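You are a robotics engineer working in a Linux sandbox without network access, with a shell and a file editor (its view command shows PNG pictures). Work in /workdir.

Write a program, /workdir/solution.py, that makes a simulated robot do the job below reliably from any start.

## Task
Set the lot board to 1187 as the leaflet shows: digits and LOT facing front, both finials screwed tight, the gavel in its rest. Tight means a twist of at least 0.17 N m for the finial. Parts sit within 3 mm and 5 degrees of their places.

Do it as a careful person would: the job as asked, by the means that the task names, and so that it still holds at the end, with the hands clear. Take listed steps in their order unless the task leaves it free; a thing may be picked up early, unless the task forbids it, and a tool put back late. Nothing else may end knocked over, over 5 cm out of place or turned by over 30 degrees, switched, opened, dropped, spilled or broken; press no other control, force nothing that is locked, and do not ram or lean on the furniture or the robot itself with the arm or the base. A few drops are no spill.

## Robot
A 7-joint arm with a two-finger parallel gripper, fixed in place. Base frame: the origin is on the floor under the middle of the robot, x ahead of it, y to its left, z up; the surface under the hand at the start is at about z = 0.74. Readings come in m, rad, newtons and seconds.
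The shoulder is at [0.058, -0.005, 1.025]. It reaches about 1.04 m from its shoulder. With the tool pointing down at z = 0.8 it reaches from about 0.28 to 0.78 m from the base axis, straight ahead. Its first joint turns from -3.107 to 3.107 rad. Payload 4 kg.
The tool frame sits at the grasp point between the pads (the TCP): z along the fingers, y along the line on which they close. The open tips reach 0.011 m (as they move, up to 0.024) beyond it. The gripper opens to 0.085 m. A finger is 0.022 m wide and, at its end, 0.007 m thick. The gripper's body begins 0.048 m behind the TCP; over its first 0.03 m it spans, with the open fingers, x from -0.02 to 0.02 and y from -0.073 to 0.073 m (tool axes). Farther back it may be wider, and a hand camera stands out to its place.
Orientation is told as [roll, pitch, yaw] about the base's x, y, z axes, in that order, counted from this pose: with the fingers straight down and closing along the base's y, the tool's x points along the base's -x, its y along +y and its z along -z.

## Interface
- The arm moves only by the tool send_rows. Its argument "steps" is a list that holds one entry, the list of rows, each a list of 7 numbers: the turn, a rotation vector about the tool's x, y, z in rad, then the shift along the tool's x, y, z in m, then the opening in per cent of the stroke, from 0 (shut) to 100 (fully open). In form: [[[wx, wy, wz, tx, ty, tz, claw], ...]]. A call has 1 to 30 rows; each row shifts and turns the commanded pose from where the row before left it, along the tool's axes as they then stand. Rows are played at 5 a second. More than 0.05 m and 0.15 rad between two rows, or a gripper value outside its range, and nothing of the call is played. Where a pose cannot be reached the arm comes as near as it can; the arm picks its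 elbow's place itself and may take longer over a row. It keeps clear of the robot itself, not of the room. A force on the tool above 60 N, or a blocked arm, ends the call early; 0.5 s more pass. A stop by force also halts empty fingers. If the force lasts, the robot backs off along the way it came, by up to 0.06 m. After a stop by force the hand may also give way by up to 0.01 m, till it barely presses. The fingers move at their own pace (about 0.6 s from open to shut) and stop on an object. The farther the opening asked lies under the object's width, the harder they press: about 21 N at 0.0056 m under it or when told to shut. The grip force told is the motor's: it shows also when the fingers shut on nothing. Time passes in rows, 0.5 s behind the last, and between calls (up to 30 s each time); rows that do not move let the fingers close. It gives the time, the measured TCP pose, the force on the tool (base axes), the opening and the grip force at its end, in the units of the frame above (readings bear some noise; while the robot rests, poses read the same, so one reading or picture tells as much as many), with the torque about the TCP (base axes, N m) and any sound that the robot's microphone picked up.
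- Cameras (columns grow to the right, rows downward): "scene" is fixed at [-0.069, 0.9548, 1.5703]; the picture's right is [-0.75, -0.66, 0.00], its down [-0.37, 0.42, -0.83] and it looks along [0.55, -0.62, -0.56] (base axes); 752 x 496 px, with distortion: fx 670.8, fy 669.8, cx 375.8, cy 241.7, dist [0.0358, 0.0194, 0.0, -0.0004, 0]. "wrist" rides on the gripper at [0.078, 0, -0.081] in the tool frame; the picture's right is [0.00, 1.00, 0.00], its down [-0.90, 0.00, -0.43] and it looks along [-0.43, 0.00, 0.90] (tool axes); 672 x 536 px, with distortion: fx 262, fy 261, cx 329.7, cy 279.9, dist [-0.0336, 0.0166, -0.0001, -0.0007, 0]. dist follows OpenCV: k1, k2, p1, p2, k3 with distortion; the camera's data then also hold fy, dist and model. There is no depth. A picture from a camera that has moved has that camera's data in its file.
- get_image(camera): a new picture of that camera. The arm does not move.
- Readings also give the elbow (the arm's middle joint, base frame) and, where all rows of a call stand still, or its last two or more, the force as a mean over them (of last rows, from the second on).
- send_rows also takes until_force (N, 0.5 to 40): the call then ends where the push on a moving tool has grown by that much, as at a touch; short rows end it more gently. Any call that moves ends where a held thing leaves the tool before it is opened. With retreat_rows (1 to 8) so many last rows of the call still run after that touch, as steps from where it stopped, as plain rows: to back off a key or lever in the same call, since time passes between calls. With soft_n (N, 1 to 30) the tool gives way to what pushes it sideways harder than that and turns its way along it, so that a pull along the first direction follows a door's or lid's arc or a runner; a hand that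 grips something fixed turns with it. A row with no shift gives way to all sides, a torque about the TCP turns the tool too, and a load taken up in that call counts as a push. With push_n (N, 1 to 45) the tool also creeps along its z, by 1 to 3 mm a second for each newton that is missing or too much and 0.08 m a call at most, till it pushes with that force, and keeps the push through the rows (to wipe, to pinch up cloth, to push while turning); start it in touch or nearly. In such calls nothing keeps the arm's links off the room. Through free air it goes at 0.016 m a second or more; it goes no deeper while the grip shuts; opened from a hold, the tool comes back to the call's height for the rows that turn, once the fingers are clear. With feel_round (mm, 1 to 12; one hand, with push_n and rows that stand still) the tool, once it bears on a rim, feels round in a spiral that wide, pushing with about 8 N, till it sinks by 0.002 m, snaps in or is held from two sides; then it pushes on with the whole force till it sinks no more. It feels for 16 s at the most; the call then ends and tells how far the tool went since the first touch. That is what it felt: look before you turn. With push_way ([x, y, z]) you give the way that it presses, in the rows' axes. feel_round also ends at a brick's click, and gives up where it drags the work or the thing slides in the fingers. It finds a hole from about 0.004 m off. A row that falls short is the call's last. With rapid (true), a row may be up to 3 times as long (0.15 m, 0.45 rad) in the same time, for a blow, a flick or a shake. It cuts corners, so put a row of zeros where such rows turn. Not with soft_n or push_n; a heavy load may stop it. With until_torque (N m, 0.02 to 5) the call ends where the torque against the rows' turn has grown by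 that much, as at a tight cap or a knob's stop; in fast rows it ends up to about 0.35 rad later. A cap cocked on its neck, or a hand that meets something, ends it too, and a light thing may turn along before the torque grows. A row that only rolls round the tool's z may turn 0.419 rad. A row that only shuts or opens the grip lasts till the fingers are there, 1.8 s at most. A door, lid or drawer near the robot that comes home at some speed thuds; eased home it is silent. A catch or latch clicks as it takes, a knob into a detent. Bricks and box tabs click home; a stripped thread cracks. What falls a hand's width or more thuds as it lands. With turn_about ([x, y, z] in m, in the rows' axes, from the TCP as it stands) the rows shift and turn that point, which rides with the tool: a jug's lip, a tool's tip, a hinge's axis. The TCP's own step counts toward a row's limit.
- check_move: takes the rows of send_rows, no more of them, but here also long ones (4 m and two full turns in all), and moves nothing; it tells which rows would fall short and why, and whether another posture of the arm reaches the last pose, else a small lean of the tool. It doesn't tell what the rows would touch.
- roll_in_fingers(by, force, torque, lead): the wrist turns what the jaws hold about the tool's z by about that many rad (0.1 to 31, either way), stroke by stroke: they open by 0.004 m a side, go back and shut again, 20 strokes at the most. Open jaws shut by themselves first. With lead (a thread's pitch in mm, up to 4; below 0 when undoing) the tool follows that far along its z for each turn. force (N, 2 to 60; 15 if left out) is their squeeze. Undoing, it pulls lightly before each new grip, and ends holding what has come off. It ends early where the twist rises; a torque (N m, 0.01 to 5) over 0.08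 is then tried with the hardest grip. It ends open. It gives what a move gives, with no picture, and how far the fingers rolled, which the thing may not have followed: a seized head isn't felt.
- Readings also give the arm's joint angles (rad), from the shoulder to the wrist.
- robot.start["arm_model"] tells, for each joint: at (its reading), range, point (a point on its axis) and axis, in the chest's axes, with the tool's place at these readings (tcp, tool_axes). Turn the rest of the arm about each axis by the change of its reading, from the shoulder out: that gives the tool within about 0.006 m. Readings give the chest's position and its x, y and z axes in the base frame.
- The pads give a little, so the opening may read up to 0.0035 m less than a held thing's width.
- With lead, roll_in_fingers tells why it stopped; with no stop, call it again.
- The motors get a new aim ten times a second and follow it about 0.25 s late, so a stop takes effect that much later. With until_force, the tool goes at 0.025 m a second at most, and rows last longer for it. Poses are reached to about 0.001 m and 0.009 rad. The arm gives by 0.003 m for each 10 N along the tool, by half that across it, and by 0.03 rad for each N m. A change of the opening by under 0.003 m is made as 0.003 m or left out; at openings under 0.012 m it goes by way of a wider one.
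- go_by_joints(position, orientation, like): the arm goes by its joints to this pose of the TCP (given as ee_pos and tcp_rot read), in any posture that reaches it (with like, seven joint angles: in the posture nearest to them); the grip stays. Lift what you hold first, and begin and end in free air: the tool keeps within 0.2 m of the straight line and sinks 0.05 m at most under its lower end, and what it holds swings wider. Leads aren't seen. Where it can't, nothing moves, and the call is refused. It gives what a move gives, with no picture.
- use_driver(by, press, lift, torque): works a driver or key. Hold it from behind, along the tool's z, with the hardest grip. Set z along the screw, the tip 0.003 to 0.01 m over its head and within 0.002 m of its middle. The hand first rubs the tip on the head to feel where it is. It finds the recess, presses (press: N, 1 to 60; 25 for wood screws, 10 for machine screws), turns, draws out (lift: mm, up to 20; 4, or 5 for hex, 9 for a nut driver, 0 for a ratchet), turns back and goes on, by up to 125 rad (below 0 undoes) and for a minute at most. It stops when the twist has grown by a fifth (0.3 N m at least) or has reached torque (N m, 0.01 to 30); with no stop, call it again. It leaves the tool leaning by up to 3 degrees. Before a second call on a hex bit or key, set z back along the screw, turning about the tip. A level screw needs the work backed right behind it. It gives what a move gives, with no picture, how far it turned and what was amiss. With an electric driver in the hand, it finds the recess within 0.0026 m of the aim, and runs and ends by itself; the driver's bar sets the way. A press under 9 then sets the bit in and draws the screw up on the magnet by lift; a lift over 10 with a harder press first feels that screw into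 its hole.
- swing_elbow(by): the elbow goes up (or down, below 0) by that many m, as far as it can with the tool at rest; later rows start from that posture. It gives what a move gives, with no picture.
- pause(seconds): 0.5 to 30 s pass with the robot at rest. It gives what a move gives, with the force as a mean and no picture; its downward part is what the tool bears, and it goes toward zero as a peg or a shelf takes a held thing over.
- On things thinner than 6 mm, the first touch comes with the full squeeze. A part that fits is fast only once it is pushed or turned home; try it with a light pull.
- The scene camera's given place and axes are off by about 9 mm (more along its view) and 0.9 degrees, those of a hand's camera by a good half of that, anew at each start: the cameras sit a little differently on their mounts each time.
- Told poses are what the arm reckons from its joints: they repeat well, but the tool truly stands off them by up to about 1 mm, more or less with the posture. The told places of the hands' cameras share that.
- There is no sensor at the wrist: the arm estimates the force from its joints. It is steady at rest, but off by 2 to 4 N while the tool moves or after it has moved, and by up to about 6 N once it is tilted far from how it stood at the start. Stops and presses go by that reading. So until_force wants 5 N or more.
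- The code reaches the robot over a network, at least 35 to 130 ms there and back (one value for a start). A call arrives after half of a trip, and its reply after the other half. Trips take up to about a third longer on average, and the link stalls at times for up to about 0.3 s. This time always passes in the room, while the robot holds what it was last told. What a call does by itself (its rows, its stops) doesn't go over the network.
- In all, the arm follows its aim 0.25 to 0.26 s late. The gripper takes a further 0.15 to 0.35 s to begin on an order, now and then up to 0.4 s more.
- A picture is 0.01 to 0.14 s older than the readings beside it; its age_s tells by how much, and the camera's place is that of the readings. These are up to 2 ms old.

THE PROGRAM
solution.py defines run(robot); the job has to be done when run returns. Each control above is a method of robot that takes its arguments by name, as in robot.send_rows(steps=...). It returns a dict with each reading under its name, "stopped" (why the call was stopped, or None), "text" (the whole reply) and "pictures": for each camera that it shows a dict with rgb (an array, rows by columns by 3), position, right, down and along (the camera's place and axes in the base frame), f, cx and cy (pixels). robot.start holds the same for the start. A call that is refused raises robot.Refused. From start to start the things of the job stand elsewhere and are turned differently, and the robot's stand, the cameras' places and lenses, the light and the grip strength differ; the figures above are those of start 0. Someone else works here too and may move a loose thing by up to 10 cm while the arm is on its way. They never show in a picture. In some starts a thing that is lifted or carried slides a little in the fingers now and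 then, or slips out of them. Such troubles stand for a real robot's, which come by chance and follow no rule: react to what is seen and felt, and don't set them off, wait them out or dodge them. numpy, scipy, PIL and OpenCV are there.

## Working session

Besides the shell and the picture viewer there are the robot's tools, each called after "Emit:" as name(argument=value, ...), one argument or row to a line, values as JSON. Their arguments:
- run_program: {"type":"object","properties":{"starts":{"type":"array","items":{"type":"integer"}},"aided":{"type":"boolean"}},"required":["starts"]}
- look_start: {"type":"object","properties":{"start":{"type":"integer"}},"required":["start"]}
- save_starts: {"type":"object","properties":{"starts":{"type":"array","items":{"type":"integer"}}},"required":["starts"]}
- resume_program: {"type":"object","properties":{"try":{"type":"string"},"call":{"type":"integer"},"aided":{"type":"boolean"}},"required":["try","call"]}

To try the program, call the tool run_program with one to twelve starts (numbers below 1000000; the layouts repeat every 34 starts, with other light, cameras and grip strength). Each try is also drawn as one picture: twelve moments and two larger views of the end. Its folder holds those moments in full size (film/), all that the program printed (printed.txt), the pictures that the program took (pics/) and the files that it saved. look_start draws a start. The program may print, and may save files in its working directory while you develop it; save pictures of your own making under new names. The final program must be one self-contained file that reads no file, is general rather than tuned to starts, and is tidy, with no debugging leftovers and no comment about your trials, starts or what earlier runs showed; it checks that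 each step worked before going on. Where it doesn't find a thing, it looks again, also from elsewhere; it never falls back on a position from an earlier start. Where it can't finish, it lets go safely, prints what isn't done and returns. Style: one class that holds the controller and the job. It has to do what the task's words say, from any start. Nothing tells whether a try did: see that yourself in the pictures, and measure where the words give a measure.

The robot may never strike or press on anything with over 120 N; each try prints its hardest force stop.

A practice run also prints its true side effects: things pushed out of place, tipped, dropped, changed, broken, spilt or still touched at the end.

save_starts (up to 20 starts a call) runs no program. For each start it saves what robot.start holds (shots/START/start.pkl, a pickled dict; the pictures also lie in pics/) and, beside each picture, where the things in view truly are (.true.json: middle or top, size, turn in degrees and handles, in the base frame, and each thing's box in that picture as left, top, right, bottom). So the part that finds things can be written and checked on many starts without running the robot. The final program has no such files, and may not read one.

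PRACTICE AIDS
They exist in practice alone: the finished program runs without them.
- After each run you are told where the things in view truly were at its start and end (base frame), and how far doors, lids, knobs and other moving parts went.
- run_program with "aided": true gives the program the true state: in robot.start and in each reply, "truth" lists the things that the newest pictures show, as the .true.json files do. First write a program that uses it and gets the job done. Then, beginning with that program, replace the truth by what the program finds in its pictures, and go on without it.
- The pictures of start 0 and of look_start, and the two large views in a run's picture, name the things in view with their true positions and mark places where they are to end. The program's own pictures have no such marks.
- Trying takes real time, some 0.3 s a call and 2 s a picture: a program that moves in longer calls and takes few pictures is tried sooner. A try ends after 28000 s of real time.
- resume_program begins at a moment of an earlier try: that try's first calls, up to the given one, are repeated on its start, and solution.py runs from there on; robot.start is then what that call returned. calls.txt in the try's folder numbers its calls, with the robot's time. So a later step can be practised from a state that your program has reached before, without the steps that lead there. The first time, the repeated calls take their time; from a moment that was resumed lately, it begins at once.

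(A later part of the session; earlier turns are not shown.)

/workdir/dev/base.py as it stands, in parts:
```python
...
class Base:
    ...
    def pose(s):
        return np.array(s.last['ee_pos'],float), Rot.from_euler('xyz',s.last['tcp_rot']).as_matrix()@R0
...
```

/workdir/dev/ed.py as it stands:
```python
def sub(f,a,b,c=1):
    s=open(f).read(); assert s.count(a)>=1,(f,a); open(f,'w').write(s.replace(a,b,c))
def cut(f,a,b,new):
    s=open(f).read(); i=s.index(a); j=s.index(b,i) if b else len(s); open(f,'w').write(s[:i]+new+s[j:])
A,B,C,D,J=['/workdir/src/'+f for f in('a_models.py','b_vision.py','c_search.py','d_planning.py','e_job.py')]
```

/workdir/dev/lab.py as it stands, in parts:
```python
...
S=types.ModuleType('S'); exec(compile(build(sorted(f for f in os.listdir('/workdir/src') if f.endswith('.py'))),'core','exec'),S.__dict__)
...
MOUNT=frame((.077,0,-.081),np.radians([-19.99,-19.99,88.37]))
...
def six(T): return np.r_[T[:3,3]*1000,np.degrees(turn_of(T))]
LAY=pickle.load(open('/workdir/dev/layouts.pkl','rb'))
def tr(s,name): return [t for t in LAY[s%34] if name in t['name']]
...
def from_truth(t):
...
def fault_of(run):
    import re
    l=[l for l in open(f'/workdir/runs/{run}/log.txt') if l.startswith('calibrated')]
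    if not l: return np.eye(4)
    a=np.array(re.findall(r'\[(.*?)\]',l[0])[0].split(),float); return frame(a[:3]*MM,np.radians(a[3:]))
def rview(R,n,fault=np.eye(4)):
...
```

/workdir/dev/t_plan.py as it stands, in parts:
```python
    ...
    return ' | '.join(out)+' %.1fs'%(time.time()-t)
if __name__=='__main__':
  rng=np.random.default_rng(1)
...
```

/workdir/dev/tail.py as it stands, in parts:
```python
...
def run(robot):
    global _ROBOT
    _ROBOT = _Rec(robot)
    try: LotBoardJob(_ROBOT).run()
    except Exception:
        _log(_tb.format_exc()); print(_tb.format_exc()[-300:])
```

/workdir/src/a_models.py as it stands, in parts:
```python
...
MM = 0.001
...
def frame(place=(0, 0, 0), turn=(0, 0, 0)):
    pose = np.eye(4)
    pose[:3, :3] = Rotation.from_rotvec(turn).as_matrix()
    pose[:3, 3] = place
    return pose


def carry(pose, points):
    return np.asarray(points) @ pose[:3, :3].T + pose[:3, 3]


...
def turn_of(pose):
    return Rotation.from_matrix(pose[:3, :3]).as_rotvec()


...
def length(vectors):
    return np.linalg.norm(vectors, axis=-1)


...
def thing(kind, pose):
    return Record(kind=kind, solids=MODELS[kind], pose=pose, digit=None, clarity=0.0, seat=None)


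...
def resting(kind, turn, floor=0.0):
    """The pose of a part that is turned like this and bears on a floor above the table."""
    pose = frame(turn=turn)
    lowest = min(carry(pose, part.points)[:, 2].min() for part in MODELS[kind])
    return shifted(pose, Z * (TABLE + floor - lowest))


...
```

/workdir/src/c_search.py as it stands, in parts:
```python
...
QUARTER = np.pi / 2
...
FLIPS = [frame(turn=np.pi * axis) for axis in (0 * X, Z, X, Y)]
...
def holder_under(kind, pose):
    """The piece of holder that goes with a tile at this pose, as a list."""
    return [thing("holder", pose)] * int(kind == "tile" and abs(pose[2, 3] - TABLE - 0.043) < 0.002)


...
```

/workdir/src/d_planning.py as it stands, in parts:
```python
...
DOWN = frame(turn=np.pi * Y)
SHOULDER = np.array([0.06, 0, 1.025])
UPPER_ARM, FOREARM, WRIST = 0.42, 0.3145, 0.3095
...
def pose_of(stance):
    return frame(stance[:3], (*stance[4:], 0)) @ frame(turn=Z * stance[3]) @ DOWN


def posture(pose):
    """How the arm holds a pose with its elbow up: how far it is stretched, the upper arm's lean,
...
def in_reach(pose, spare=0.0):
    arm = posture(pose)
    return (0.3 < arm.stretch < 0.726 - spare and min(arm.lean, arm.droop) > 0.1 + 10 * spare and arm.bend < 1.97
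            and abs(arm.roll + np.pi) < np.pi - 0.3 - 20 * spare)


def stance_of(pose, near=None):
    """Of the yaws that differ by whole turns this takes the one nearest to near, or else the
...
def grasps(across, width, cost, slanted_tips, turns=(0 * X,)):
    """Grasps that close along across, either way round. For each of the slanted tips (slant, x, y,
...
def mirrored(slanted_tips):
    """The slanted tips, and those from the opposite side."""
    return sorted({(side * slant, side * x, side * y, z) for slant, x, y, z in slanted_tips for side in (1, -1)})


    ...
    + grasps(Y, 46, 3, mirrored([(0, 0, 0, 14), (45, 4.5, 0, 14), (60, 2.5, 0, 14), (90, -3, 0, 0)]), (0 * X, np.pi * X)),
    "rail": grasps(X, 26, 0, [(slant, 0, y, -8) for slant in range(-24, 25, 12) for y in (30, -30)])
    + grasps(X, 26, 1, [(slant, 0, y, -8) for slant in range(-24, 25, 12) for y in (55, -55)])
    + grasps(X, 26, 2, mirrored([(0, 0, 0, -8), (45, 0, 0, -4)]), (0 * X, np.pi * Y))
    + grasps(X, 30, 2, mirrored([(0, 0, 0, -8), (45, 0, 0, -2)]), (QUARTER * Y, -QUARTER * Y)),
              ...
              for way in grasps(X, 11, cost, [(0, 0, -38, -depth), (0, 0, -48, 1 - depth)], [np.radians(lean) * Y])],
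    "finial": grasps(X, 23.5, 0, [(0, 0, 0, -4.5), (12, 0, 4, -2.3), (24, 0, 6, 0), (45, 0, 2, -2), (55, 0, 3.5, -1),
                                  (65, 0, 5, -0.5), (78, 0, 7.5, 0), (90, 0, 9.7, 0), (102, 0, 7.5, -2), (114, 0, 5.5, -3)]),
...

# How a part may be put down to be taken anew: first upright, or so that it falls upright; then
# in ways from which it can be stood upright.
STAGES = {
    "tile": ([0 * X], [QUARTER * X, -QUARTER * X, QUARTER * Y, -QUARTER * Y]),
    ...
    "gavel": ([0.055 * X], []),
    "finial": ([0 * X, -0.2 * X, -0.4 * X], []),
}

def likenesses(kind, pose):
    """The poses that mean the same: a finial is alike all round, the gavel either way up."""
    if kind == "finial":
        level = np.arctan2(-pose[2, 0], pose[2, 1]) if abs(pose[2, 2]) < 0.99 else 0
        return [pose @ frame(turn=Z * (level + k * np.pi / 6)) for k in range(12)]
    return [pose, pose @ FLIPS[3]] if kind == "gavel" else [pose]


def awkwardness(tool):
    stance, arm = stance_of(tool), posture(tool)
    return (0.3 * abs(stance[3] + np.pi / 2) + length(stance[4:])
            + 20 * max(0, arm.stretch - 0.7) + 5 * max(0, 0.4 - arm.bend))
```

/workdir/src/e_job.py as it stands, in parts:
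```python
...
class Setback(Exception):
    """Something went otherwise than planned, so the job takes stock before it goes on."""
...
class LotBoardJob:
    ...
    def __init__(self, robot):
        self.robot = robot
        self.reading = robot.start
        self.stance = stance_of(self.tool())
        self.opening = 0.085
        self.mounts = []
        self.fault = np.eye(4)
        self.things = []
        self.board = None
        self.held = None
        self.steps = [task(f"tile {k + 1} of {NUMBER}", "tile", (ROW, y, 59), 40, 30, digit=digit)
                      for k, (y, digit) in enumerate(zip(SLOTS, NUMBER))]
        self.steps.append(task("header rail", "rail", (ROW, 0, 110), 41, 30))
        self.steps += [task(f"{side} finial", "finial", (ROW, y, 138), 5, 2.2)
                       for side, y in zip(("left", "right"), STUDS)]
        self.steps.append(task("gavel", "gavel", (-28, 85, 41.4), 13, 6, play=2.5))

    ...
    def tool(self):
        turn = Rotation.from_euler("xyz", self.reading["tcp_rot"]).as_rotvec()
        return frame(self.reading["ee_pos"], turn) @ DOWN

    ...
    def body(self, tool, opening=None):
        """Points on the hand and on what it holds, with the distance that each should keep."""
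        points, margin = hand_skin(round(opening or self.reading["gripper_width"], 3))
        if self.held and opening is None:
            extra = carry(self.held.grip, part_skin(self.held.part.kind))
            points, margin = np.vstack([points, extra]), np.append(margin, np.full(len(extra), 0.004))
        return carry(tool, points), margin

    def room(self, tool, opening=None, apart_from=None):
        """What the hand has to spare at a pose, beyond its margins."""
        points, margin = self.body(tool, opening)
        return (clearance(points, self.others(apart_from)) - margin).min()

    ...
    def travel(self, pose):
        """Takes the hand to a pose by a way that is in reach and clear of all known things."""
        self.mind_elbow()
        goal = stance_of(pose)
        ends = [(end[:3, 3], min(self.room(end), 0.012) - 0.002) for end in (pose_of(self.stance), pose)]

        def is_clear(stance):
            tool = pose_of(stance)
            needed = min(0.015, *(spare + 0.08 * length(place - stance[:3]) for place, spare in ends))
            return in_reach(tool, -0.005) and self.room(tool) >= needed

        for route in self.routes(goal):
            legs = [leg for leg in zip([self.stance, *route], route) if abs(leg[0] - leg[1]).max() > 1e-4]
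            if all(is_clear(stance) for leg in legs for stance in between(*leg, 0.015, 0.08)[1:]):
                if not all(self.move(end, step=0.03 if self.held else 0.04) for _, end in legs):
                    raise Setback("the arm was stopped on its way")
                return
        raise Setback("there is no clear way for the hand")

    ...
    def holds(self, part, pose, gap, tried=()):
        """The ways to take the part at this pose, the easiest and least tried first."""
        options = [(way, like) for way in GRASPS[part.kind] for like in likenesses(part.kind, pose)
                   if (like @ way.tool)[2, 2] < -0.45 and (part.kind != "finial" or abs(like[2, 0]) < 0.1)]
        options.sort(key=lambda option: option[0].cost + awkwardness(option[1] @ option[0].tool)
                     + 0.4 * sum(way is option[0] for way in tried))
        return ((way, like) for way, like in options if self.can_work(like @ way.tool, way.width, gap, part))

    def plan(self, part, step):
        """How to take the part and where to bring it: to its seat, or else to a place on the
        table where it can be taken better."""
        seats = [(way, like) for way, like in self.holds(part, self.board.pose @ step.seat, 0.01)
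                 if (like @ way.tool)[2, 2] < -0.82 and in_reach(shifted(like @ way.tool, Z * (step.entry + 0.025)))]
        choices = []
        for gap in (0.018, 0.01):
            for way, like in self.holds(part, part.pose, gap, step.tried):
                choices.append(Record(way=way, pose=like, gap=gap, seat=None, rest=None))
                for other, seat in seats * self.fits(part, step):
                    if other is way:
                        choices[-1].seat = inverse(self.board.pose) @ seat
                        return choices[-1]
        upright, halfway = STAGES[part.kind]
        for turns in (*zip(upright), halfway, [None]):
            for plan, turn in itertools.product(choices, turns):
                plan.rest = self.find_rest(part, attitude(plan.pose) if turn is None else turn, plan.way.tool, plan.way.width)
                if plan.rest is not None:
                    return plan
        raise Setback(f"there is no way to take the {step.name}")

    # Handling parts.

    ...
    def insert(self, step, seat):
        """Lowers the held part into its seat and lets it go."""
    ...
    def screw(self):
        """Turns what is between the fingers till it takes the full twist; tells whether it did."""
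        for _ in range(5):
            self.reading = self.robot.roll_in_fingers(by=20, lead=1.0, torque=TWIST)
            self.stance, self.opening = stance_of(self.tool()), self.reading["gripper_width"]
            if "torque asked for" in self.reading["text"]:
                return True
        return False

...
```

Emit:
run_program(
  starts=[0,1,4,10,21,22],
  aided=true,
)

```text
start 0: the program ran to its end; ended at 101 s after 44 calls; force stops 0; side effects: lb one a is still touched; picture: runs/010_start0/film.png
truly, at the start (base frame, m): number one tile middle [0.542, 0.421, 0.783], turned -97.0 degrees; number one tile middle [0.664, 0.376, 0.783], turned -88.0 degrees; number eight tile middle [0.659, 0.499, 0.783], turned -88.0 degrees; number seven tile middle [0.549, 0.482, 0.783], turned -97.0 degrees; header rail middle [0.746, -0.05, 0.755], turned -87.0 degrees; gavel middle [0.492, -0.179, 0.753], turned -88.0 degrees; finial middle [0.683, -0.019, 0.756], turned -76.0 degrees; finial middle [0.667, -0.108, 0.756], turned -105.0 degrees; lot board middle [0.58, 0.15, 0.808], turned -90.0 degrees; number four tile middle [0.534, 0.359, 0.783], turned -97.0 degrees; tile holder middle [0.542, 0.421, 0.751], turned -97.0 degrees
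truly, at the end (base frame, m): number one tile middle [0.48, 0.1, 1.059], turned -90.0 degrees; number one tile middle [0.664, 0.376, 0.783], turned -88.0 degrees; number eight tile middle [0.659, 0.499, 0.783], turned -88.0 degrees; number seven tile middle [0.549, 0.482, 0.783], turned -97.0 degrees; header rail middle [0.746, -0.05, 0.755], turned -87.0 degrees; gavel middle [0.492, -0.179, 0.753], turned -88.0 degrees; finial middle [0.683, -0.019, 0.756], turned -76.0 degrees; finial middle [0.667, -0.108, 0.756], turned -105.0 degrees; lot board middle [0.58, 0.15, 0.808], turned -90.0 degrees; number four tile middle [0.534, 0.359, 0.783], turned -97.0 degrees
Setback: there is no clear way for the hand.
Setback: there is no clear way for the hand.
Setback: there is no clear way for the hand.
Setback: there is no clear way for the hand.
Setback: there is no clear way for the hand.
Not done: tile 1 of 1187.
Not done: tile 2 of 1187.
Not done: tile 3 of 1187.
Not done: tile 4 of 1187.
Not done: header rail.
Not done: left finial.
Not done: right finial.
Not done: gavel.

start 1: the program ran to its end; ended at 142 s after 71 calls; force stops 0; side effects: lb one a is still touched; picture: runs/010_start1/film.png
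truly, at the start (base frame, m): number one tile middle [0.397, 0.313, 0.783], turned -61.0 degrees; number one tile middle [0.708, 0.181, 0.783], turned -102.0 degrees; number eight tile middle [0.734, 0.302, 0.783], turned -102.0 degrees; number seven tile middle [0.367, 0.367, 0.783], turned -61.0 degrees; header rail middle [0.638, -0.252, 0.755], turned -84.0 degrees; gavel middle [0.474, -0.268, 0.753], turned -48.0 degrees; finial middle [0.75, -0.178, 0.752], turned 180.0 degrees; finial middle [0.725, -0.236, 0.756], turned -109.0 degrees; lot board middle [0.58, 0.05, 0.808], turned -90.0 degrees
truly, at the end (base frame, m): number one tile middle [0.48, 0.099, 1.059], turned -90.0 degrees; number one tile middle [0.62, 0.129, 0.799], turned -90.0 degrees; number eight tile middle [0.734, 0.302, 0.783], turned -102.0 degrees; number seven tile middle [0.367, 0.367, 0.783], turned -61.0 degrees; header rail middle [0.638, -0.252, 0.755], turned -84.0 degrees; gavel middle [0.474, -0.268, 0.753], turned -48.0 degrees; finial middle [0.75, -0.178, 0.752], turned 180.0 degrees; finial middle [0.725, -0.236, 0.756], turned -109.0 degrees; number four tile middle [0.427, 0.259, 0.783], turned -61.0 degrees; lot board middle [0.58, 0.05, 0.808], turned -90.0 degrees; tile holder middle [0.397, 0.313, 0.751], turned -61.0 degrees; number three tile middle [0.721, 0.241, 0.783], turned -102.0 degrees; tile holder middle [0.721, 0.241, 0.751], turned -102.0 degrees
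Done: tile 1 of 1187.
Setback: there is no clear way for the hand.
Setback: there is no clear way for the hand.
Setback: there is no clear way for the hand.
Setback: there is no clear way for the hand.
Setback: there is no clear way for the hand.
Not done: tile 2 of 1187.
Not done: tile 3 of 1187.
Not done: tile 4 of 1187.
Not done: header rail.
Not done: left finial.
Not done: right finial.
Not done: gavel.

start 4: the program ran to its end; ended at 100 s after 42 calls; force stops 0; side effects: lb one a is still touched; picture: runs/010_start4/film.png
truly, at the start (base frame, m): number one tile middle [0.478, 0.327, 0.783], turned -101.0 degrees; number one tile middle [0.614, 0.346, 0.783], turned -84.0 degrees; number eight tile middle [0.6, 0.469, 0.783], turned -84.0 degrees; number seven tile middle [0.49, 0.388, 0.783], turned -101.0 degrees; header rail middle [0.444, 0.084, 0.755], turned 121.0 degrees; gavel middle [0.529, -0.174, 0.753], turned -59.0 degrees; finial middle [0.757, -0.092, 0.756], turned -54.0 degrees; finial middle [0.766, -0.154, 0.752], turned 50.0 degrees; number four tile middle [0.467, 0.266, 0.783], turned -101.0 degrees; tile holder middle [0.478, 0.327, 0.751], turned -101.0 degrees; number three tile middle [0.607, 0.407, 0.783], turned -84.0 degrees; lot board middle [0.63, 0.1, 0.808], turned -90.0 degrees; tile holder middle [0.607, 0.407, 0.751], turned -84.0 degrees
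truly, at the end (base frame, m): number one tile middle [0.479, 0.099, 1.059], turned -90.0 degrees; number one tile middle [0.614, 0.346, 0.783], turned -84.0 degrees; number eight tile middle [0.6, 0.469, 0.783], turned -84.0 degrees; number seven tile middle [0.49, 0.388, 0.783], turned -101.0 degrees; header rail middle [0.444, 0.084, 0.755], turned 121.0 degrees; gavel middle [0.529, -0.174, 0.753], turned -59.0 degrees; finial middle [0.757, -0.092, 0.756], turned -54.0 degrees; finial middle [0.766, -0.154, 0.752], turned 50.0 degrees; number four tile middle [0.467, 0.266, 0.783], turned -101.0 degrees; lot board middle [0.63, 0.1, 0.808], turned -90.0 degrees; tile holder middle [0.478, 0.327, 0.751], turned -101.0 degrees
Setback: there is no clear way for the hand.
Setback: there is no clear way for the hand.
Setback: there is no clear way for the hand.
Setback: there is no clear way for the hand.
Setback: there is no clear way for the hand.
Not done: tile 1 of 1187.
Not done: tile 2 of 1187.
Not done: tile 3 of 1187.
Not done: tile 4 of 1187.
Not done: header rail.
Not done: left finial.
Not done: right finial.
Not done: gavel.

start 10: the program ran to its end; ended at 104 s after 45 calls; force stops 0; side effects: lb one a is still touched; picture: runs/010_start10/film.png
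truly, at the start (base frame, m): number one tile middle [0.422, 0.281, 0.783], turned -82.0 degrees; number one tile middle [0.666, 0.315, 0.783], turned -98.0 degrees; number eight tile middle [0.683, 0.438, 0.783], turned -98.0 degrees; number seven tile middle [0.414, 0.343, 0.783], turned -82.0 degrees; header rail middle [0.64, -0.203, 0.755], turned -90.0 degrees; gavel middle [0.538, -0.185, 0.753], turned -97.0 degrees; finial middle [0.695, -0.086, 0.756], turned -76.0 degrees; finial middle [0.699, -0.157, 0.756], turned -83.0 degrees; lot board middle [0.58, 0.1, 0.808], turned -90.0 degrees; leaflet middle [0.856, 0.017, 0.873], turned -81.0 degrees; number four tile middle [0.431, 0.22, 0.783], turned -82.0 degrees
truly, at the end (base frame, m): number one tile middle [0.479, 0.098, 1.058], turned -90.0 degrees; number one tile middle [0.666, 0.315, 0.783], turned -98.0 degrees; number eight tile middle [0.683, 0.438, 0.783], turned -98.0 degrees; number seven tile middle [0.414, 0.343, 0.783], turned -82.0 degrees; header rail middle [0.64, -0.203, 0.755], turned -90.0 degrees; gavel middle [0.538, -0.185, 0.753], turned -97.0 degrees; finial middle [0.695, -0.086, 0.756], turned -76.0 degrees; finial middle [0.699, -0.157, 0.756], turned -83.0 degrees; number four tile middle [0.431, 0.22, 0.783], turned -82.0 degrees; lot board middle [0.58, 0.1, 0.808], turned -90.0 degrees; tile holder middle [0.422, 0.281, 0.751], turned -82.0 degrees
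Setback: there is no clear way for the hand.
Setback: there is no clear way for the hand.
Setback: there is no clear way for the hand.
Setback: there is no clear way for the hand.
Setback: there is no clear way for the hand.
Not done: tile 1 of 1187.
Not done: tile 2 of 1187.
Not done: tile 3 of 1187.
Not done: tile 4 of 1187.
Not done: header rail.
Not done: left finial.
Not done: right finial.
Not done: gavel.

start 21: the program ran to its end; ended at 97 s after 42 calls; force stops 0; side effects: lb one a is still touched; picture: runs/010_start21/film.png
truly, at the start (base frame, m): number one tile middle [0.477, 0.264, 0.783], turned -97.0 degrees; number one tile middle [0.626, 0.246, 0.783], turned -89.0 degrees; number eight tile middle [0.625, 0.37, 0.783], turned -89.0 degrees; number seven tile middle [0.485, 0.325, 0.783], turned -97.0 degrees; header rail middle [0.689, -0.252, 0.755], turned -87.0 degrees; gavel middle [0.577, -0.28, 0.753], turned -71.0 degrees; finial middle [0.803, -0.181, 0.756], turned -79.0 degrees; finial middle [0.765, -0.127, 0.752], turned 82.0 degrees; number four tile middle [0.469, 0.202, 0.783], turned -97.0 degrees; tile holder middle [0.477, 0.264, 0.751], turned -97.0 degrees; number three tile middle [0.625, 0.308, 0.783], turned -89.0 degrees; tile holder middle [0.625, 0.308, 0.751], turned -89.0 degrees; lot board middle [0.63, 0.05, 0.808], turned -90.0 degrees
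truly, at the end (base frame, m): number one tile middle [0.479, 0.1, 1.06], turned -90.0 degrees; number one tile middle [0.626, 0.246, 0.783], turned -89.0 degrees; number seven tile middle [0.485, 0.325, 0.783], turned -97.0 degrees; header rail middle [0.689, -0.252, 0.755], turned -87.0 degrees; gavel middle [0.577, -0.28, 0.753], turned -71.0 degrees; finial middle [0.803, -0.181, 0.756], turned -79.0 degrees; finial middle [0.765, -0.127, 0.752], turned 82.0 degrees; number four tile middle [0.469, 0.202, 0.783], turned -97.0 degrees; lot board middle [0.63, 0.05, 0.808], turned -90.0 degrees; tile holder middle [0.477, 0.264, 0.751], turned -97.0 degrees; number three tile middle [0.625, 0.308, 0.783], turned -89.0 degrees; tile holder middle [0.625, 0.308, 0.751], turned -89.0 degrees
Setback: there is no clear way for the hand.
Setback: there is no clear way for the hand.
Setback: there is no clear way for the hand.
Setback: there is no clear way for the hand.
Setback: there is no clear way for the hand.
Not done: tile 1 of 1187.
Not done: tile 2 of 1187.
Not done: tile 3 of 1187.
Not done: tile 4 of 1187.
Not done: header rail.
Not done: left finial.
Not done: right finial.
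Not done: gavel.

start 22: the program ran to its end; ended at 105 s after 44 calls; force stops 0; side effects: lb one a is still touched; picture: runs/010_start22/film.png
truly, at the start (base frame, m): number one tile middle [0.481, 0.472, 0.783], turned -62.0 degrees; number one tile middle [0.602, 0.398, 0.783], turned -96.0 degrees; number eight tile middle [0.614, 0.521, 0.783], turned -96.0 degrees; number seven tile middle [0.451, 0.527, 0.783], turned -62.0 degrees; header rail middle [0.68, -0.115, 0.755], turned -90.0 degrees; gavel middle [0.552, -0.14, 0.753], turned -109.0 degrees; finial middle [0.729, 0.022, 0.752], turned 5.0 degrees; finial middle [0.73, -0.043, 0.752], turned 153.0 degrees; lot board middle [0.63, 0.2, 0.808], turned -90.0 degrees; number four tile middle [0.51, 0.418, 0.783], turned -62.0 degrees; number three tile middle [0.608, 0.459, 0.783], turned -96.0 degrees; tile holder middle [0.481, 0.472, 0.751], turned -62.0 degrees
truly, at the end (base frame, m): number one tile middle [0.48, 0.099, 1.06], turned -90.0 degrees; number one tile middle [0.602, 0.398, 0.783], turned -96.0 degrees; number eight tile middle [0.614, 0.521, 0.783], turned -96.0 degrees; number seven tile middle [0.451, 0.527, 0.783], turned -62.0 degrees; header rail middle [0.68, -0.115, 0.755], turned -90.0 degrees; gavel middle [0.552, -0.14, 0.753], turned -109.0 degrees; finial middle [0.729, 0.022, 0.752], turned 5.0 degrees; finial middle [0.73, -0.043, 0.752], turned 153.0 degrees; lot board middle [0.63, 0.2, 0.808], turned -90.0 degrees; number four tile middle [0.51, 0.418, 0.783], turned -62.0 degrees
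Setback: there is no clear way for the hand.
Setback: there is no clear way for the hand.
Setback: there is no clear way for the hand.
Setback: there is no clear way for the hand.
Setback: there is no clear way for the hand.
Not done: tile 1 of 1187.
Not done: tile 2 of 1187.
Not done: tile 3 of 1187.
Not done: tile 4 of 1187.
Not done: header rail.
Not done: left finial.
Not done: right finial.
Not done: gavel.
```

```bash
cd /workdir; grep -E "^[0-9]{2}:|^%Cpu" /tmp/top.log | cut -c1-60 | paste - - - | cut -c1-9,70-130 | head -20; tail -12 /tmp/top.log | cut -c1-100; for d in runs/010_*; do echo $d $(stat -c %y $d/solution.py | cut -c12-19) $(stat -c %y $d/log.txt | cut -c12-19); done; cat runs/010_start0/log.txt | cut -c1-170 | head -30
```

```text
10:38:11		%Cpu(s):  0.3 us,  0.2 sy,  0.0 ni, 98.9 id,  0.0 wa,  0.0 h
10:39:11	
10:42:12		10:43:12
%Cpu(s):   0.1 us,  0.4 sy,  0.0 ni, 98.8 id,  0.0 wa,  0.0 h	
 3032 agent     20   0  564920 186580  54424 S   7.4   4.6   0:40.54 python3.13
  442 root      20   0   17608  11892   5564 S   0.6   0.3   0:38.55 python3.13
 3029 agent     20   0   19468  15888   8824 S   0.4   0.4   0:00.49 python3.13
 3017 agent     20   0   19328  15648   8768 S   0.0   0.4   0:00.46 python3.13
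 3033 agent     20   0   19288  15652   8808 S   0.0   0.4   0:00.42 python3.13
 3049 agent     20   0   19288  15632   8764 S   0.0   0.4   0:00.42 python3.13
 3057 agent     20   0   19328  15584   8692 S   0.0   0.4   0:00.42 python3.13
10:43:12
%Cpu(s):  0.0 us,  0.0 sy,  0.0 ni,100.0 id,  0.0 wa,  0.0 hi,  0.0 si,  0.0 st 
  442 root      20   0   17608  11892   5564 S   0.0   0.3   0:38.84 python3.13
%Cpu(s):  0.1 us,  0.4 sy,  0.0 ni, 98.8 id,  0.0 wa,  0.0 hi,  0.0 si,  0.7 st 
  442 root      20   0   17608  11892   5564 S   0.6   0.3   0:38.87 python3.13
runs/010_start0 10:38:47 10:41:56
runs/010_start1 10:38:47 10:42:48
runs/010_start10 10:39:11 10:42:03
runs/010_start21 10:38:47 10:41:46
runs/010_start22 10:39:14 10:42:11
runs/010_start4 10:38:47 10:42:00
   #1 go_by_joints  [0.2, -0.2, -0.1] [-0.09, 0.12, -0.02] 0.0852
   #22 swing_elbow out of reach, approached as far as the arm can: row 1 [0.7, -1.3, -0.2] [0.22, 0.15, -0.05] 0.0852
calibrated 14 [-1.2  8.5 -4.5 -0.1  0.2 -0.1] [579.9 150.1 740.   -0.    0.    0. ]
  stock #30 board None 0.0 [579.9 150.1 740.   -0.    0.    0. ]
  stock #30 leaflet None 0.0 [806.5  35.2 740.    0.    0.   -1.2]
  stock #30 tile 4 0.82 [534.3 359.2 783.    0.    0.   -6.8]
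  stock #30 tile None 0.37 [659.6 375.7 783.    0.    0.  -10.6]
  stock #30 tile 8 0.85 [659.1 499.1 783.   -0.   -0.    2.4]
  stock #30 tile None 0.28 [657.3 437.6 783.   -0.   -0.  -11.6]
  stock #30 tile 1 0.83 [541.6 420.6 783.    0.   -0.   -6.7]
  stock #30 tile 7 0.81 [548.9 482.1 783.    0.    0.   -6.6]
  stock #30 rail None 0.44 [745.5 -50.4 755.    0.   -0.    3.3]
  stock #30 gavel None 0.0 [487.8 -88.4 757.6   3.2   0.1   2.3]
  stock #30 finial None 0.0 [683.5 -19.7 747.   -0.   -0.   -1.1]
  stock #30 finial None 0.0 [ 666.6 -108.1  747.    -0.     0.    -3.7]
   #31 swing_elbow out of reach, approached as far as the arm can: row 1 [-0.6, 0.2, 0.1] [0.12, 0.1, -0.1] 0.0852
      fit #35 study tile 0.55 [541.8 420.8 783.    0.    0.   -6.8] d [ 0.1  0.2 -0.   0.   0.  -0. ] ERR [-0.2 -0.2 -0. ] yaw -97.0 tilt 0
      fit #35 study tile 0.55 [541.7 420.8 782.8  -0.    0.2  -6.8] d [-0.1  0.  -0.2 -0.   0.2 -0. ] ERR [-0.3 -0.2 -0.2] yaw -97.0 tilt 0
  studied #35 tile 1 0.94 [541.8 420.8 783.    0.    0.   -6.8]
  plan tile 1 of 1187 grasp [ 0.  0. 31.] [ 0.  0. -1.] gap 0.018 at [ 0.54  0.42  0.81 -1.69  0.    0.  ] to seat [ 0.62  0.23  0.83 -1.57 -0.    0.  ]
      fit #38 pick tile 0.76 [541.6 420.8 783.    0.    0.   -7. ] d [-0.2  0.   0.   0.  -0.  -0.3] ERR [-0.4 -0.2 -0. ] yaw -97.0 tilt 0
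      move #40 True [541.6 420.8 814.2] err [-0.  -0.2 -0.5 -2.5 -2.2 -1.7] [0.9, -0.5, 1.5] 0.0281
      move #42 True [541.6 420.8 854.2] err [ 1.1  0.3 -0.6 -4.5 -2.2 -1.7] [-0.1, -0.8, -0.5] 0.01
  picked #42 0.01 21.0
SETBACK #42 in travel there is no clear way for the hand
SETBACK #42 in travel there is no clear way for the hand
SETBACK #42 in travel there is no clear way for the hand
SETBACK #42 in travel there is no clear way for the hand
SETBACK #42 in travel there is no clear way for the hand
   #44 go_by_joints  [0.3, 0.7, -0.1] [0.05, 0.16, -0.05] 0.01
```

```bash
cd /workdir && pkill -f "top -b" ; kill $(pgrep -f "while true" ) 2>/dev/null; python3 - <<'E'
import sys; sys.path.insert(0,'/workdir/dev')
from ed import *
sub(J,"min(self.room(end), 0.012) - 0.002)","min(self.room(end), 0.004) - 0.002)")
sub(J,"needed = min(0.015, *(spare + 0.08 * length(place - stance[:3]) for place, spare in ends))","needed = min(0.012, *(spare + 0.12 * length(place - stance[:2]) for place, spare in ends))")
sub(J,"ends = [(end[:3, 3],","ends = [(end[:2, 3],")
E
cat > dev/fake.py <<'E'
import sys; sys.path.insert(0,'/workdir/dev')
from lab import *
import re,traceback
WORD={'one':'1','three':'3','four':'4','seven':'7','eight':'8'}
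def layout(s):
    """true things, completed from runs"""
    T={(t['name'],tuple(t['centre'])):t for t in LAY[s]}; leaf=None
    for d in sorted(glob.glob('/workdir/runs/0[0-9][0-9]_start*')):
        if int(d.split('start')[1])%34==s and os.path.exists(d+'/log.txt'):
            for l in open(d+'/log.txt'):
                if ' leaflet None' in l and leaf is None and '008_' not in d:
                    a=np.array(re.findall(r'\[(.*?)\]',l)[0].split(),float); leaf=thing('leaflet',frame(a[:3]*MM,np.radians(a[3:])))
    out=[]
    for t in T.values():
        a=from_truth(t)
        if a is None or a.kind=='holder': continue
        if a.kind=='tile': a.digit=WORD[t['name'].split()[1]]; out+=holder_under('tile',a.pose)
        if a.kind=='finial' and t['tilt']>45: a.pose=frame(np.array(t['centre'])*(1,1,0),Z*np.radians(t['yaw']))@resting('finial',QUARTER*X)@frame(-Z*.009)
        if a.kind=='gavel': a.pose=frame(a.pose[:3,3]*(1,1,0),Z*np.radians(t['yaw']+90))@resting('gavel',.055*X)
        a.clarity=1; out.append(a)
    if not any(a.kind=='leaflet' for a in out) and leaf: out.append(leaf)
    return out
class Fake:
    class Refused(Exception): pass
    def __init__(s): s.T=pose_of(np.array([.444,.12,1.03,0,0,0])); s.w=.085; s.rows=0; s.job=None; s.start=s.r(); s.wid=0; s.carry=0
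    def r(s,text=''):
        w=s.T[:3,3]-WRIST*s.T[:3,2]
        return dict(ee_pos=s.T[:3,3].copy(),tcp_rot=Rotation.from_matrix((s.T@DOWN)[:3,:3]).as_euler('xyz'),gripper_width=s.w,stopped=None,text=text,elbow=(w+SHOULDER)/2,ft_force=[0,0,0])
    def send_rows(s,steps,**k):
        for r in steps[0]:
            assert length(np.array(r[:3]))<.15 and length(np.array(r[3:6]))<.05
            s.T=s.T@frame(r[3:6],r[:3]); s.w=r[6]*.00085 or s.wid; s.rows+=1; s.carry+=r[6]==0
            if not in_reach(s.T,-.008): print('   unreachable',stance_of(s.T),posture(s.T))
        return s.r()
    def go_by_joints(s,position,orientation,like): s.T=pose_of(np.r_[position,orientation[2],0,0]); return s.r()
    def roll_in_fingers(s,**k): s.w=.036; return s.r('torque asked for')
class Job(LotBoardJob):
    def look(s):
        s.mounts.append([*MOUNT[:3,3],*turn_of(MOUNT)]); return Record(hand=Record(pose=s.tool()))
    def read(s,p,v):
        if len(v)<2: s.notes.append('%s views %d'%(p.kind,len(v)))
    def pick(s,part,plan):
        s.robot.wid=plan.way.width; a=stance_of(plan.pose@plan.way.tool); b=stance_of((s.board.pose@plan.seat if plan.rest is None else plan.rest)@plan.way.tool)
        s.notes.append('%s%d>%d%s%s'%(part.kind[0],np.degrees(length(a[4:])),np.degrees(length(b[4:])),'R'*(plan.rest is not None),'!'*(plan.gap<.015))); super().pick(part,plan)
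    def put_down(s,rest):
        p=s.held.part; super().put_down(rest)
        if p.kind=='finial' and rest[2,2]>.8: p.pose=frame(rest[:3,3]*(1,1,0))@resting('finial',0*X)
    def attempt(s,a,*k):
        try: a(*k)
        except Setback as e: s.notes.append('SETBACK %s @%s'%(e,'/'.join(f.name for f in traceback.extract_tb(e.__traceback__)[-3:]))); return False
        return True
def run1(s,things=None):
    things=things or layout(s)
    kinds=[a.kind for a in things]
    rb=Fake(); J=Job(rb); J.notes=[]
    if 'board' not in kinds: return 'no board'
    J.steps=[st for st in J.steps if any(a.kind==st.kind and a.digit==st.digit for a in things)]
    S.search=lambda kind,v,known,h=(): [a for a in things if (a.kind==kind or kind=='tile' and a.kind=='holder') and not any(a is b for b in known)]
    S.best_fit=lambda kind,poses,*a: (.9,poses[0]); S.fit=lambda *a,**k: np.eye(4); S.ROUNDS=1; S.print=lambda *a:None
    t=time.time(); J.run(); return ' '.join(n for n in J.notes if 'views 9' not in n)+' rows %d carry %d %.0fs'%(rb.rows,rb.carry,time.time()-t)+('' if 'leaflet' in kinds else ' (no leaflet)')
if __name__=='__main__':
    for s in map(int,sys.argv[1:]) if sys.argv[1:] else range(34): print(s,run1(s),flush=True)
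E
(python3 dev/fake.py $(seq 0 16) > /tmp/f1.txt 2>&1 &  python3 dev/fake.py $(seq 17 33) > /tmp/f2.txt 2>&1; wait); cat /tmp/f1.txt /tmp/f2.txt | cut -c1-220
```

```text
0 t0>0 t8>8 t24>24 t0>0 r0>0 f0>0 f0>0 g14>13 rows 875 carry 382 6s
1 t0>0 t0>0 t16>15 t0>0 r0>0 f0>0 f44>22R f0>0 g14>13 rows 1009 carry 418 8s
2 t0>0 t0>0 t15>15 t0>0 r0>0 f0>0 f0>0 g14>13 rows 899 carry 394 6s (no leaflet)
3 t0>0 t0>0 t0>0 t0>0 r0>0 f24>24 f0>0 g14>13 rows 899 carry 379 6s
4 t0>0 t0>0 t8>8 t0>0 r0>0 f0>0 f0>0R f34>32R f0>0 g14>13 rows 1082 carry 471 9s
5 no board
6 t0>0 t0>0 t0>0 t0>0 r0>0 f0>0 f0>0R f44>22R f0>0 g3>3R g14>13 rows 1156 carry 530 10s
7 no board
8 t0>0 t0>0 t8>8 t0>0 r0>0 f11>11R f24>24R f34>32R f0>0 f0>0 g14>13 rows 1195 carry 523 11s
9 t0>0 t8>8 t24>24 t0>0 r0>0 f0>0 f12>12R f34>32R f0>0 g14>13 rows 1042 carry 460 7s (no leaflet)
10 t0>0 t0>0 t15>15 t0>0 r0>0 f0>0 f0>0 g14>13 rows 861 carry 372 6s
11 no board
12 t0>0 t0>0 t8>8 t0>0 r0>0 f0>0R f11>11R f34>32R f0>0 f34>32R f0>0 g14>13 rows 1179 carry 537 13s (no leaflet)
13 t0>0 t0>0 t8>8 t0>0 r0>0 f24>24R f44>22R f0>0 f44>22R f0>0 g14>13 rows 1157 carry 521 10s (no leaflet)
14 no board
15 t0>0 t0>0 t0>0 t0>0 r0>0 f11>11R f34>32R f0>0 f0>0 g14>13 rows 1079 carry 471 9s
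16 t0>0 t0>0 t0>0 t0>0 r0>0 f44>22R f0>0 f44>22R f0>0 g10>10R g14>13 rows 1233 carry 535 11s (no leaflet)
17 t0>0 t0>0 t0>0 t0>0 r0>0 f24>24R f44>22R f0>0 f12>12 g14>13 rows 1024 carry 450 9s (no leaflet)
18 t0>0 t0>0 t8>8 t0>0 r0>0 f12>12R f34>32R f0>0 f12>12 g14>13 rows 1095 carry 468 8s (no leaflet)
19 t0>0 t0>0 t7>8 t0>0 r0>0 f12>12 SETBACK there is no way to take the right finial @carry_out/bring/plan rows 702 carry 309 5s (no leaflet)
20 t0>0 t0>0 t7>8 t0>0 r0>0 f0>0 f0>0 g14>13 rows 877 carry 392 5s (no leaflet)
21 t0>0 t0>0 t0>0 t0>0 r0>0 f0>0R f34>32R f0>0 f12>12 g14>13 rows 1021 carry 451 8s
22 t0>0 t0>0 t15>15 t0>0 r0>0 f11>11R f44>22R f12>12 f34>32R f0>0 g14>13 rows 1103 carry 486 8s (no leaflet)
23 t0>0 t0>0 t0>0 t0>0 r0>0 f11>11R f34>32R f0>0 f0>0R f11>11R f24>24R f44>22R f0>0 g10>10R g14>13 rows 1459 carry 662 16s (no leaflet)
24 t0>0 t0>0 t0>0 t0>0 r0>0 f0>0 f0>0 g14>13 rows 861 carry 383 6s
25 no board
26 t0>0 t0>0 t16>15 t0>0 r0>0 f44>22R f0>0 f0>0 g14>13 rows 934 carry 402 8s
27 t0>0 t0>0 t16>15 t0>0 r0>0 f0>0 f12>12 g14>13 rows 889 carry 374 6s (no leaflet)
28 t0>0 t0>0 t15>15 t0>0 SETBACK there is no way to take the header rail @carry_out/bring/plan rows 515 carry 210 3s (no leaflet)
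29 t0>0 t0>0 t0>0 t0>0 r0>0 f12>12R f24>24R f34>32R f0>0 f12>12 g14>13 rows 1137 carry 514 10s (no leaflet)
30 t0>0 t0>0 t0>0 t0>0 r0>0 f0>0 f44>22R f0>0 g14>13 rows 959 carry 423 7s (no leaflet)
31 t0>0 t8>8 t31>31R t0>0 t0>0 r0>0 f0>0R f34>32R f0>0 f0>0 g14>13 rows 1117 carry 484 8s (no leaflet)
32 t0>0 t0>0 t15>15 t0>0 r0>0 f0>0 f24>24R f44>22R f0>0 g3>3R g14>13 rows 1159 carry 506 9s (no leaflet)
33 t0>0 t0>0 t8>8 t0>0 r0>0 f12>12 f11>11R f34>32R f0>0 g14>13 rows 1060 carry 460 10s
```

```bash
cd /workdir && python3 - <<'E'
import sys; sys.path.insert(0,'/workdir/dev')
from ed import *
cut(D,'    "finial": grasps(X, 23.5','}\n\n# How a part','''    "finial": grasps(X, 23.5, 0, [(0, 0, 0, -4.5), (12, 0, 4, -2.3), (24, 0, 6, 0), (45, 0, 2, -2), (55, 0, 3.5, 2),
                                  (65, 0, 5, 4), (78, 0, 7.5, 5.5), (90, 0, 9.7, 6), (102, 0, 7.5, 0), (114, 0, 5.3, -2)]),
''')
sub(D,"([0 * X, -0.2 * X, -0.4 * X], [])","([0 * X, -0.2 * X, -0.4 * X, -0.55 * X], [])")
E
(python3 dev/fake.py 4 6 8 9 12 13 15 16 17 18 > /tmp/f1.txt 2>&1 &  python3 dev/fake.py 19 21 22 23 29 31 32 33 > /tmp/f2.txt 2>&1; wait); cat /tmp/f1.txt /tmp/f2.txt | cut -c1-220 | sed 's/t[0-9]*>[0-9]* //g'
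python3 - <<'E'
import sys; sys.path.insert(0,'/workdir/dev')
from fake import *
for s in (19,28):
    print([(t['name'][:6],t['centre'],t['yaw'],t['tilt']) for t in LAY[s] if 'tile' not in t['name']])
E
```

```text
4 r0>0 f0>0 f12>12R f34>43R f0>0 g14>13 rows 1092 carry 476 10s
6 r0>0 f0>0 f0>0R f34>43R f0>0 g3>3R g14>13 rows 1162 carry 534 10s
8 r0>0 f11>55R f0>0 f0>0 g14>13 rows 1013 carry 427 7s
9 r0>0 f0>0 f12>12R f34>43R f0>0 g14>13 rows 1045 carry 462 7s (no leaflet)
12 r0>0 f0>58R f0>0 f34>43R f0>0 g14>13 rows 1051 carry 468 9s (no leaflet)
13 r0>0 f24>53R f0>0 f34>43R f0>0 g14>13 rows 1094 carry 495 8s (no leaflet)
15 r0>0 f11>55R f0>0 f0>0 g14>13 rows 973 carry 420 7s
16 r0>0 f34>43R f0>0 f34>43R f0>0 g10>10R g14>13 rows 1251 carry 540 10s (no leaflet)
17 r0>0 f24>42R f0>0 f12>12 g14>13 rows 947 carry 414 6s (no leaflet)
18 r0>0 f12>12R f34>43R f0>0 f12>12 g14>13 rows 1098 carry 470 7s (no leaflet)
19 r0>0 f12>12 SETBACK there is no way to take the right finial @carry_out/bring/plan rows 702 carry 309 5s (no leaflet)
21 r0>0 f0>0R f24>53R f0>0 f12>12 g14>13 rows 1074 carry 478 9s
22 r0>0 f11>46R f12>12 f34>43R f0>0 g14>13 rows 1040 carry 460 7s (no leaflet)
23 r0>0 f11>55R f0>0 f0>58R f0>0 g10>10R g14>13 rows 1111 carry 499 9s (no leaflet)
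29 r0>0 f12>12R f24>53R f0>0 f12>12 g14>13 rows 1094 carry 490 8s (no leaflet)
31 t31>31R r0>0 f0>0R f34>43R f0>0 f0>0 g14>13 rows 1120 carry 486 8s (no leaflet)
32 r0>0 f0>0 f24>42R f0>0 g3>3R g14>13 rows 1088 carry 469 7s (no leaflet)
33 r0>0 f12>12 f11>55R f0>0 g14>13 rows 1038 carry 443 8s
[('header', [0.686, -0.361, 0.755], -95.0, 0), ('gavel', [0.542, -0.302, 0.753], -110.0, 2), ('finial', [0.816, -0.216, 0.752], -1.0, 87), ('finial', [0.742, -0.232, 0.756], -115.0, 0), ('lot bo', [0.63, 0.0, 0.808], -90.0, 0)]
[('header', [0.643, 0.009, 0.755], 85.0, 0), ('gavel', [0.499, -0.259, 0.753], -64.0, 2), ('finial', [0.616, -0.168, 0.752], 80.0, 87), ('finial', [0.615, -0.287, 0.756], -111.0, 0), ('lot bo', [0.53, 0.05, 0.808], -90.0, 0)]
```

```bash
cd /workdir && python3 - <<'E'
import sys; sys.path.insert(0,'/workdir/dev')
from ed import *
cut(D,'    "rail": grasps(X, 26, 0','    + grasps(X, 26, 2, mirrored','''    "rail": [way for y, z, cost in ((30, -8, 0), (55, -8, 1), (30, 2, 1.2), (55, 2, 2.2), (85, -8, 4), (115, -8, 6))
             for way in grasps(X, 26, cost, mirrored([(slant, 0, y, z) for slant in range(-24, 25, 12)]))]
''')
sub(D,"(102, 0, 7.5, 0), (114, 0, 5.3, -2)]),","(102, 0, 7.5, 0), (114, 0, 5.3, -2)])\n    + grasps(X, 23.5, 3, [(slant, 0, 3.5, 2) for slant in (78, 90, 102)]),")
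cut(D,'def likenesses','def awkwardness','''def likenesses(kind, pose):
    """The poses that mean the same: a finial is alike all round, the gavel either way up."""
    if kind != "finial":
        return [pose, pose @ FLIPS[3]] if kind == "gavel" else [pose]
    if abs(pose[2, 2]) > 0.8:
        return [pose @ frame(turn=Z * k * np.pi / 6) for k in range(12)]
    level = np.arctan2(pose[2, 0], -pose[2, 1])
    return [pose @ frame(turn=Z * (level + roll)) for roll in (0, 0.15, -0.15, 0.3, -0.3)]


''')
sub(D,"return (0.3 * abs(stance[3] + np.pi / 2) + length(stance[4:])","return (0.3 * abs(stance[3] + np.pi / 2) + length(stance[4:]) + 2 * abs(tool[2, 1])")
sub(J,'''if (like @ way.tool)[2, 2] < -0.45 and (part.kind != "finial" or abs(like[2, 0]) < 0.1)]''','''if (like @ way.tool)[2, 2] < -0.45]''')
sub(J,"        return carry(tool, points), margin\n","        return carry(tool, points), margin * self.caution\n")
sub(J,"        self.held = None\n        self.steps","        self.held = None\n        self.caution = 1.0\n        self.steps")
cut(J,'    def plan(self','        seats = [(way','''    def plan(self, part, step):
        """A plan with wide margins round the hand, or else with narrow ones."""
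        for self.caution, gaps in ((1.0, (0.018, 0.01)), (0.5, (0.01, 0.007))):
            plan = self.find_plan(part, step, gaps)
            if plan:
                return plan
        raise Setback(f"there is no way to take the {step.name}")

    def find_plan(self, part, step, gaps):
        """How to take the part and where to bring it: to its seat, or else to a place on the
        table where it can be taken better."""
''')
sub(J,"        for gap in (0.018, 0.01):\n","        for gap in gaps:\n")
sub(J,'''                    return plan
        raise Setback(f"there is no way to take the {step.name}")

    # Handling''','''                    return plan
        return None

    # Handling''')
sub('/workdir/dev/fake.py',"'!'*(plan.gap<.015)","'!'*(plan.gap<.015)+'!!'*(s.caution<1)")
E
(python3 dev/fake.py 4 6 9 16 18 28 > /tmp/f1.txt 2>&1 &  python3 dev/fake.py 19 21 22 29 31 > /tmp/f2.txt 2>&1; wait); cat /tmp/f1.txt /tmp/f2.txt | cut -c1-220 | sed 's/t[0-9]*>[0-9]* //g'
```

```text
4 r0>0 f0>0 f8>58R f0>0 g14>13 rows 1056 carry 449 9s
6 r0>0 f0>0 f0>0R f34>43R f0>0 g3>3R g14>13 rows 1162 carry 534 13s
9 r0>0 f0>0 f14>55R f0>0 g14>13 rows 1008 carry 450 7s (no leaflet)
16 r0>0 f34>43R f0>0 f34>43R f0>0 g3>3R g14>13 rows 1198 carry 498 11s (no leaflet)
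18 r0>0 f12>12R f34>43R f0>0 f12>12 g14>13 rows 1097 carry 470 10s (no leaflet)
28 r12>12 f11>55R f0>0 f0>0 g14>13 rows 1088 carry 438 9s (no leaflet)
19 r0>0 f12>12 f17>17R f0>0R f34>43R f0>0 g14>13 rows 1126 carry 511 11s (no leaflet)
21 r0>0 f0>0R f24>53R f0>0 f12>12 g14>13 rows 1072 carry 478 10s
22 r0>0 f11>46R f12>12 f34>43R f0>0 g14>13 rows 1040 carry 460 9s (no leaflet)
29 r0>0 f14>55R f0>0 f12>12 g14>13 rows 1034 carry 458 8s (no leaflet)
31 t31>31R r0>0 f0>0R f34>43R f0>0 f0>0 g14>13 rows 1120 carry 486 10s (no leaflet)
```

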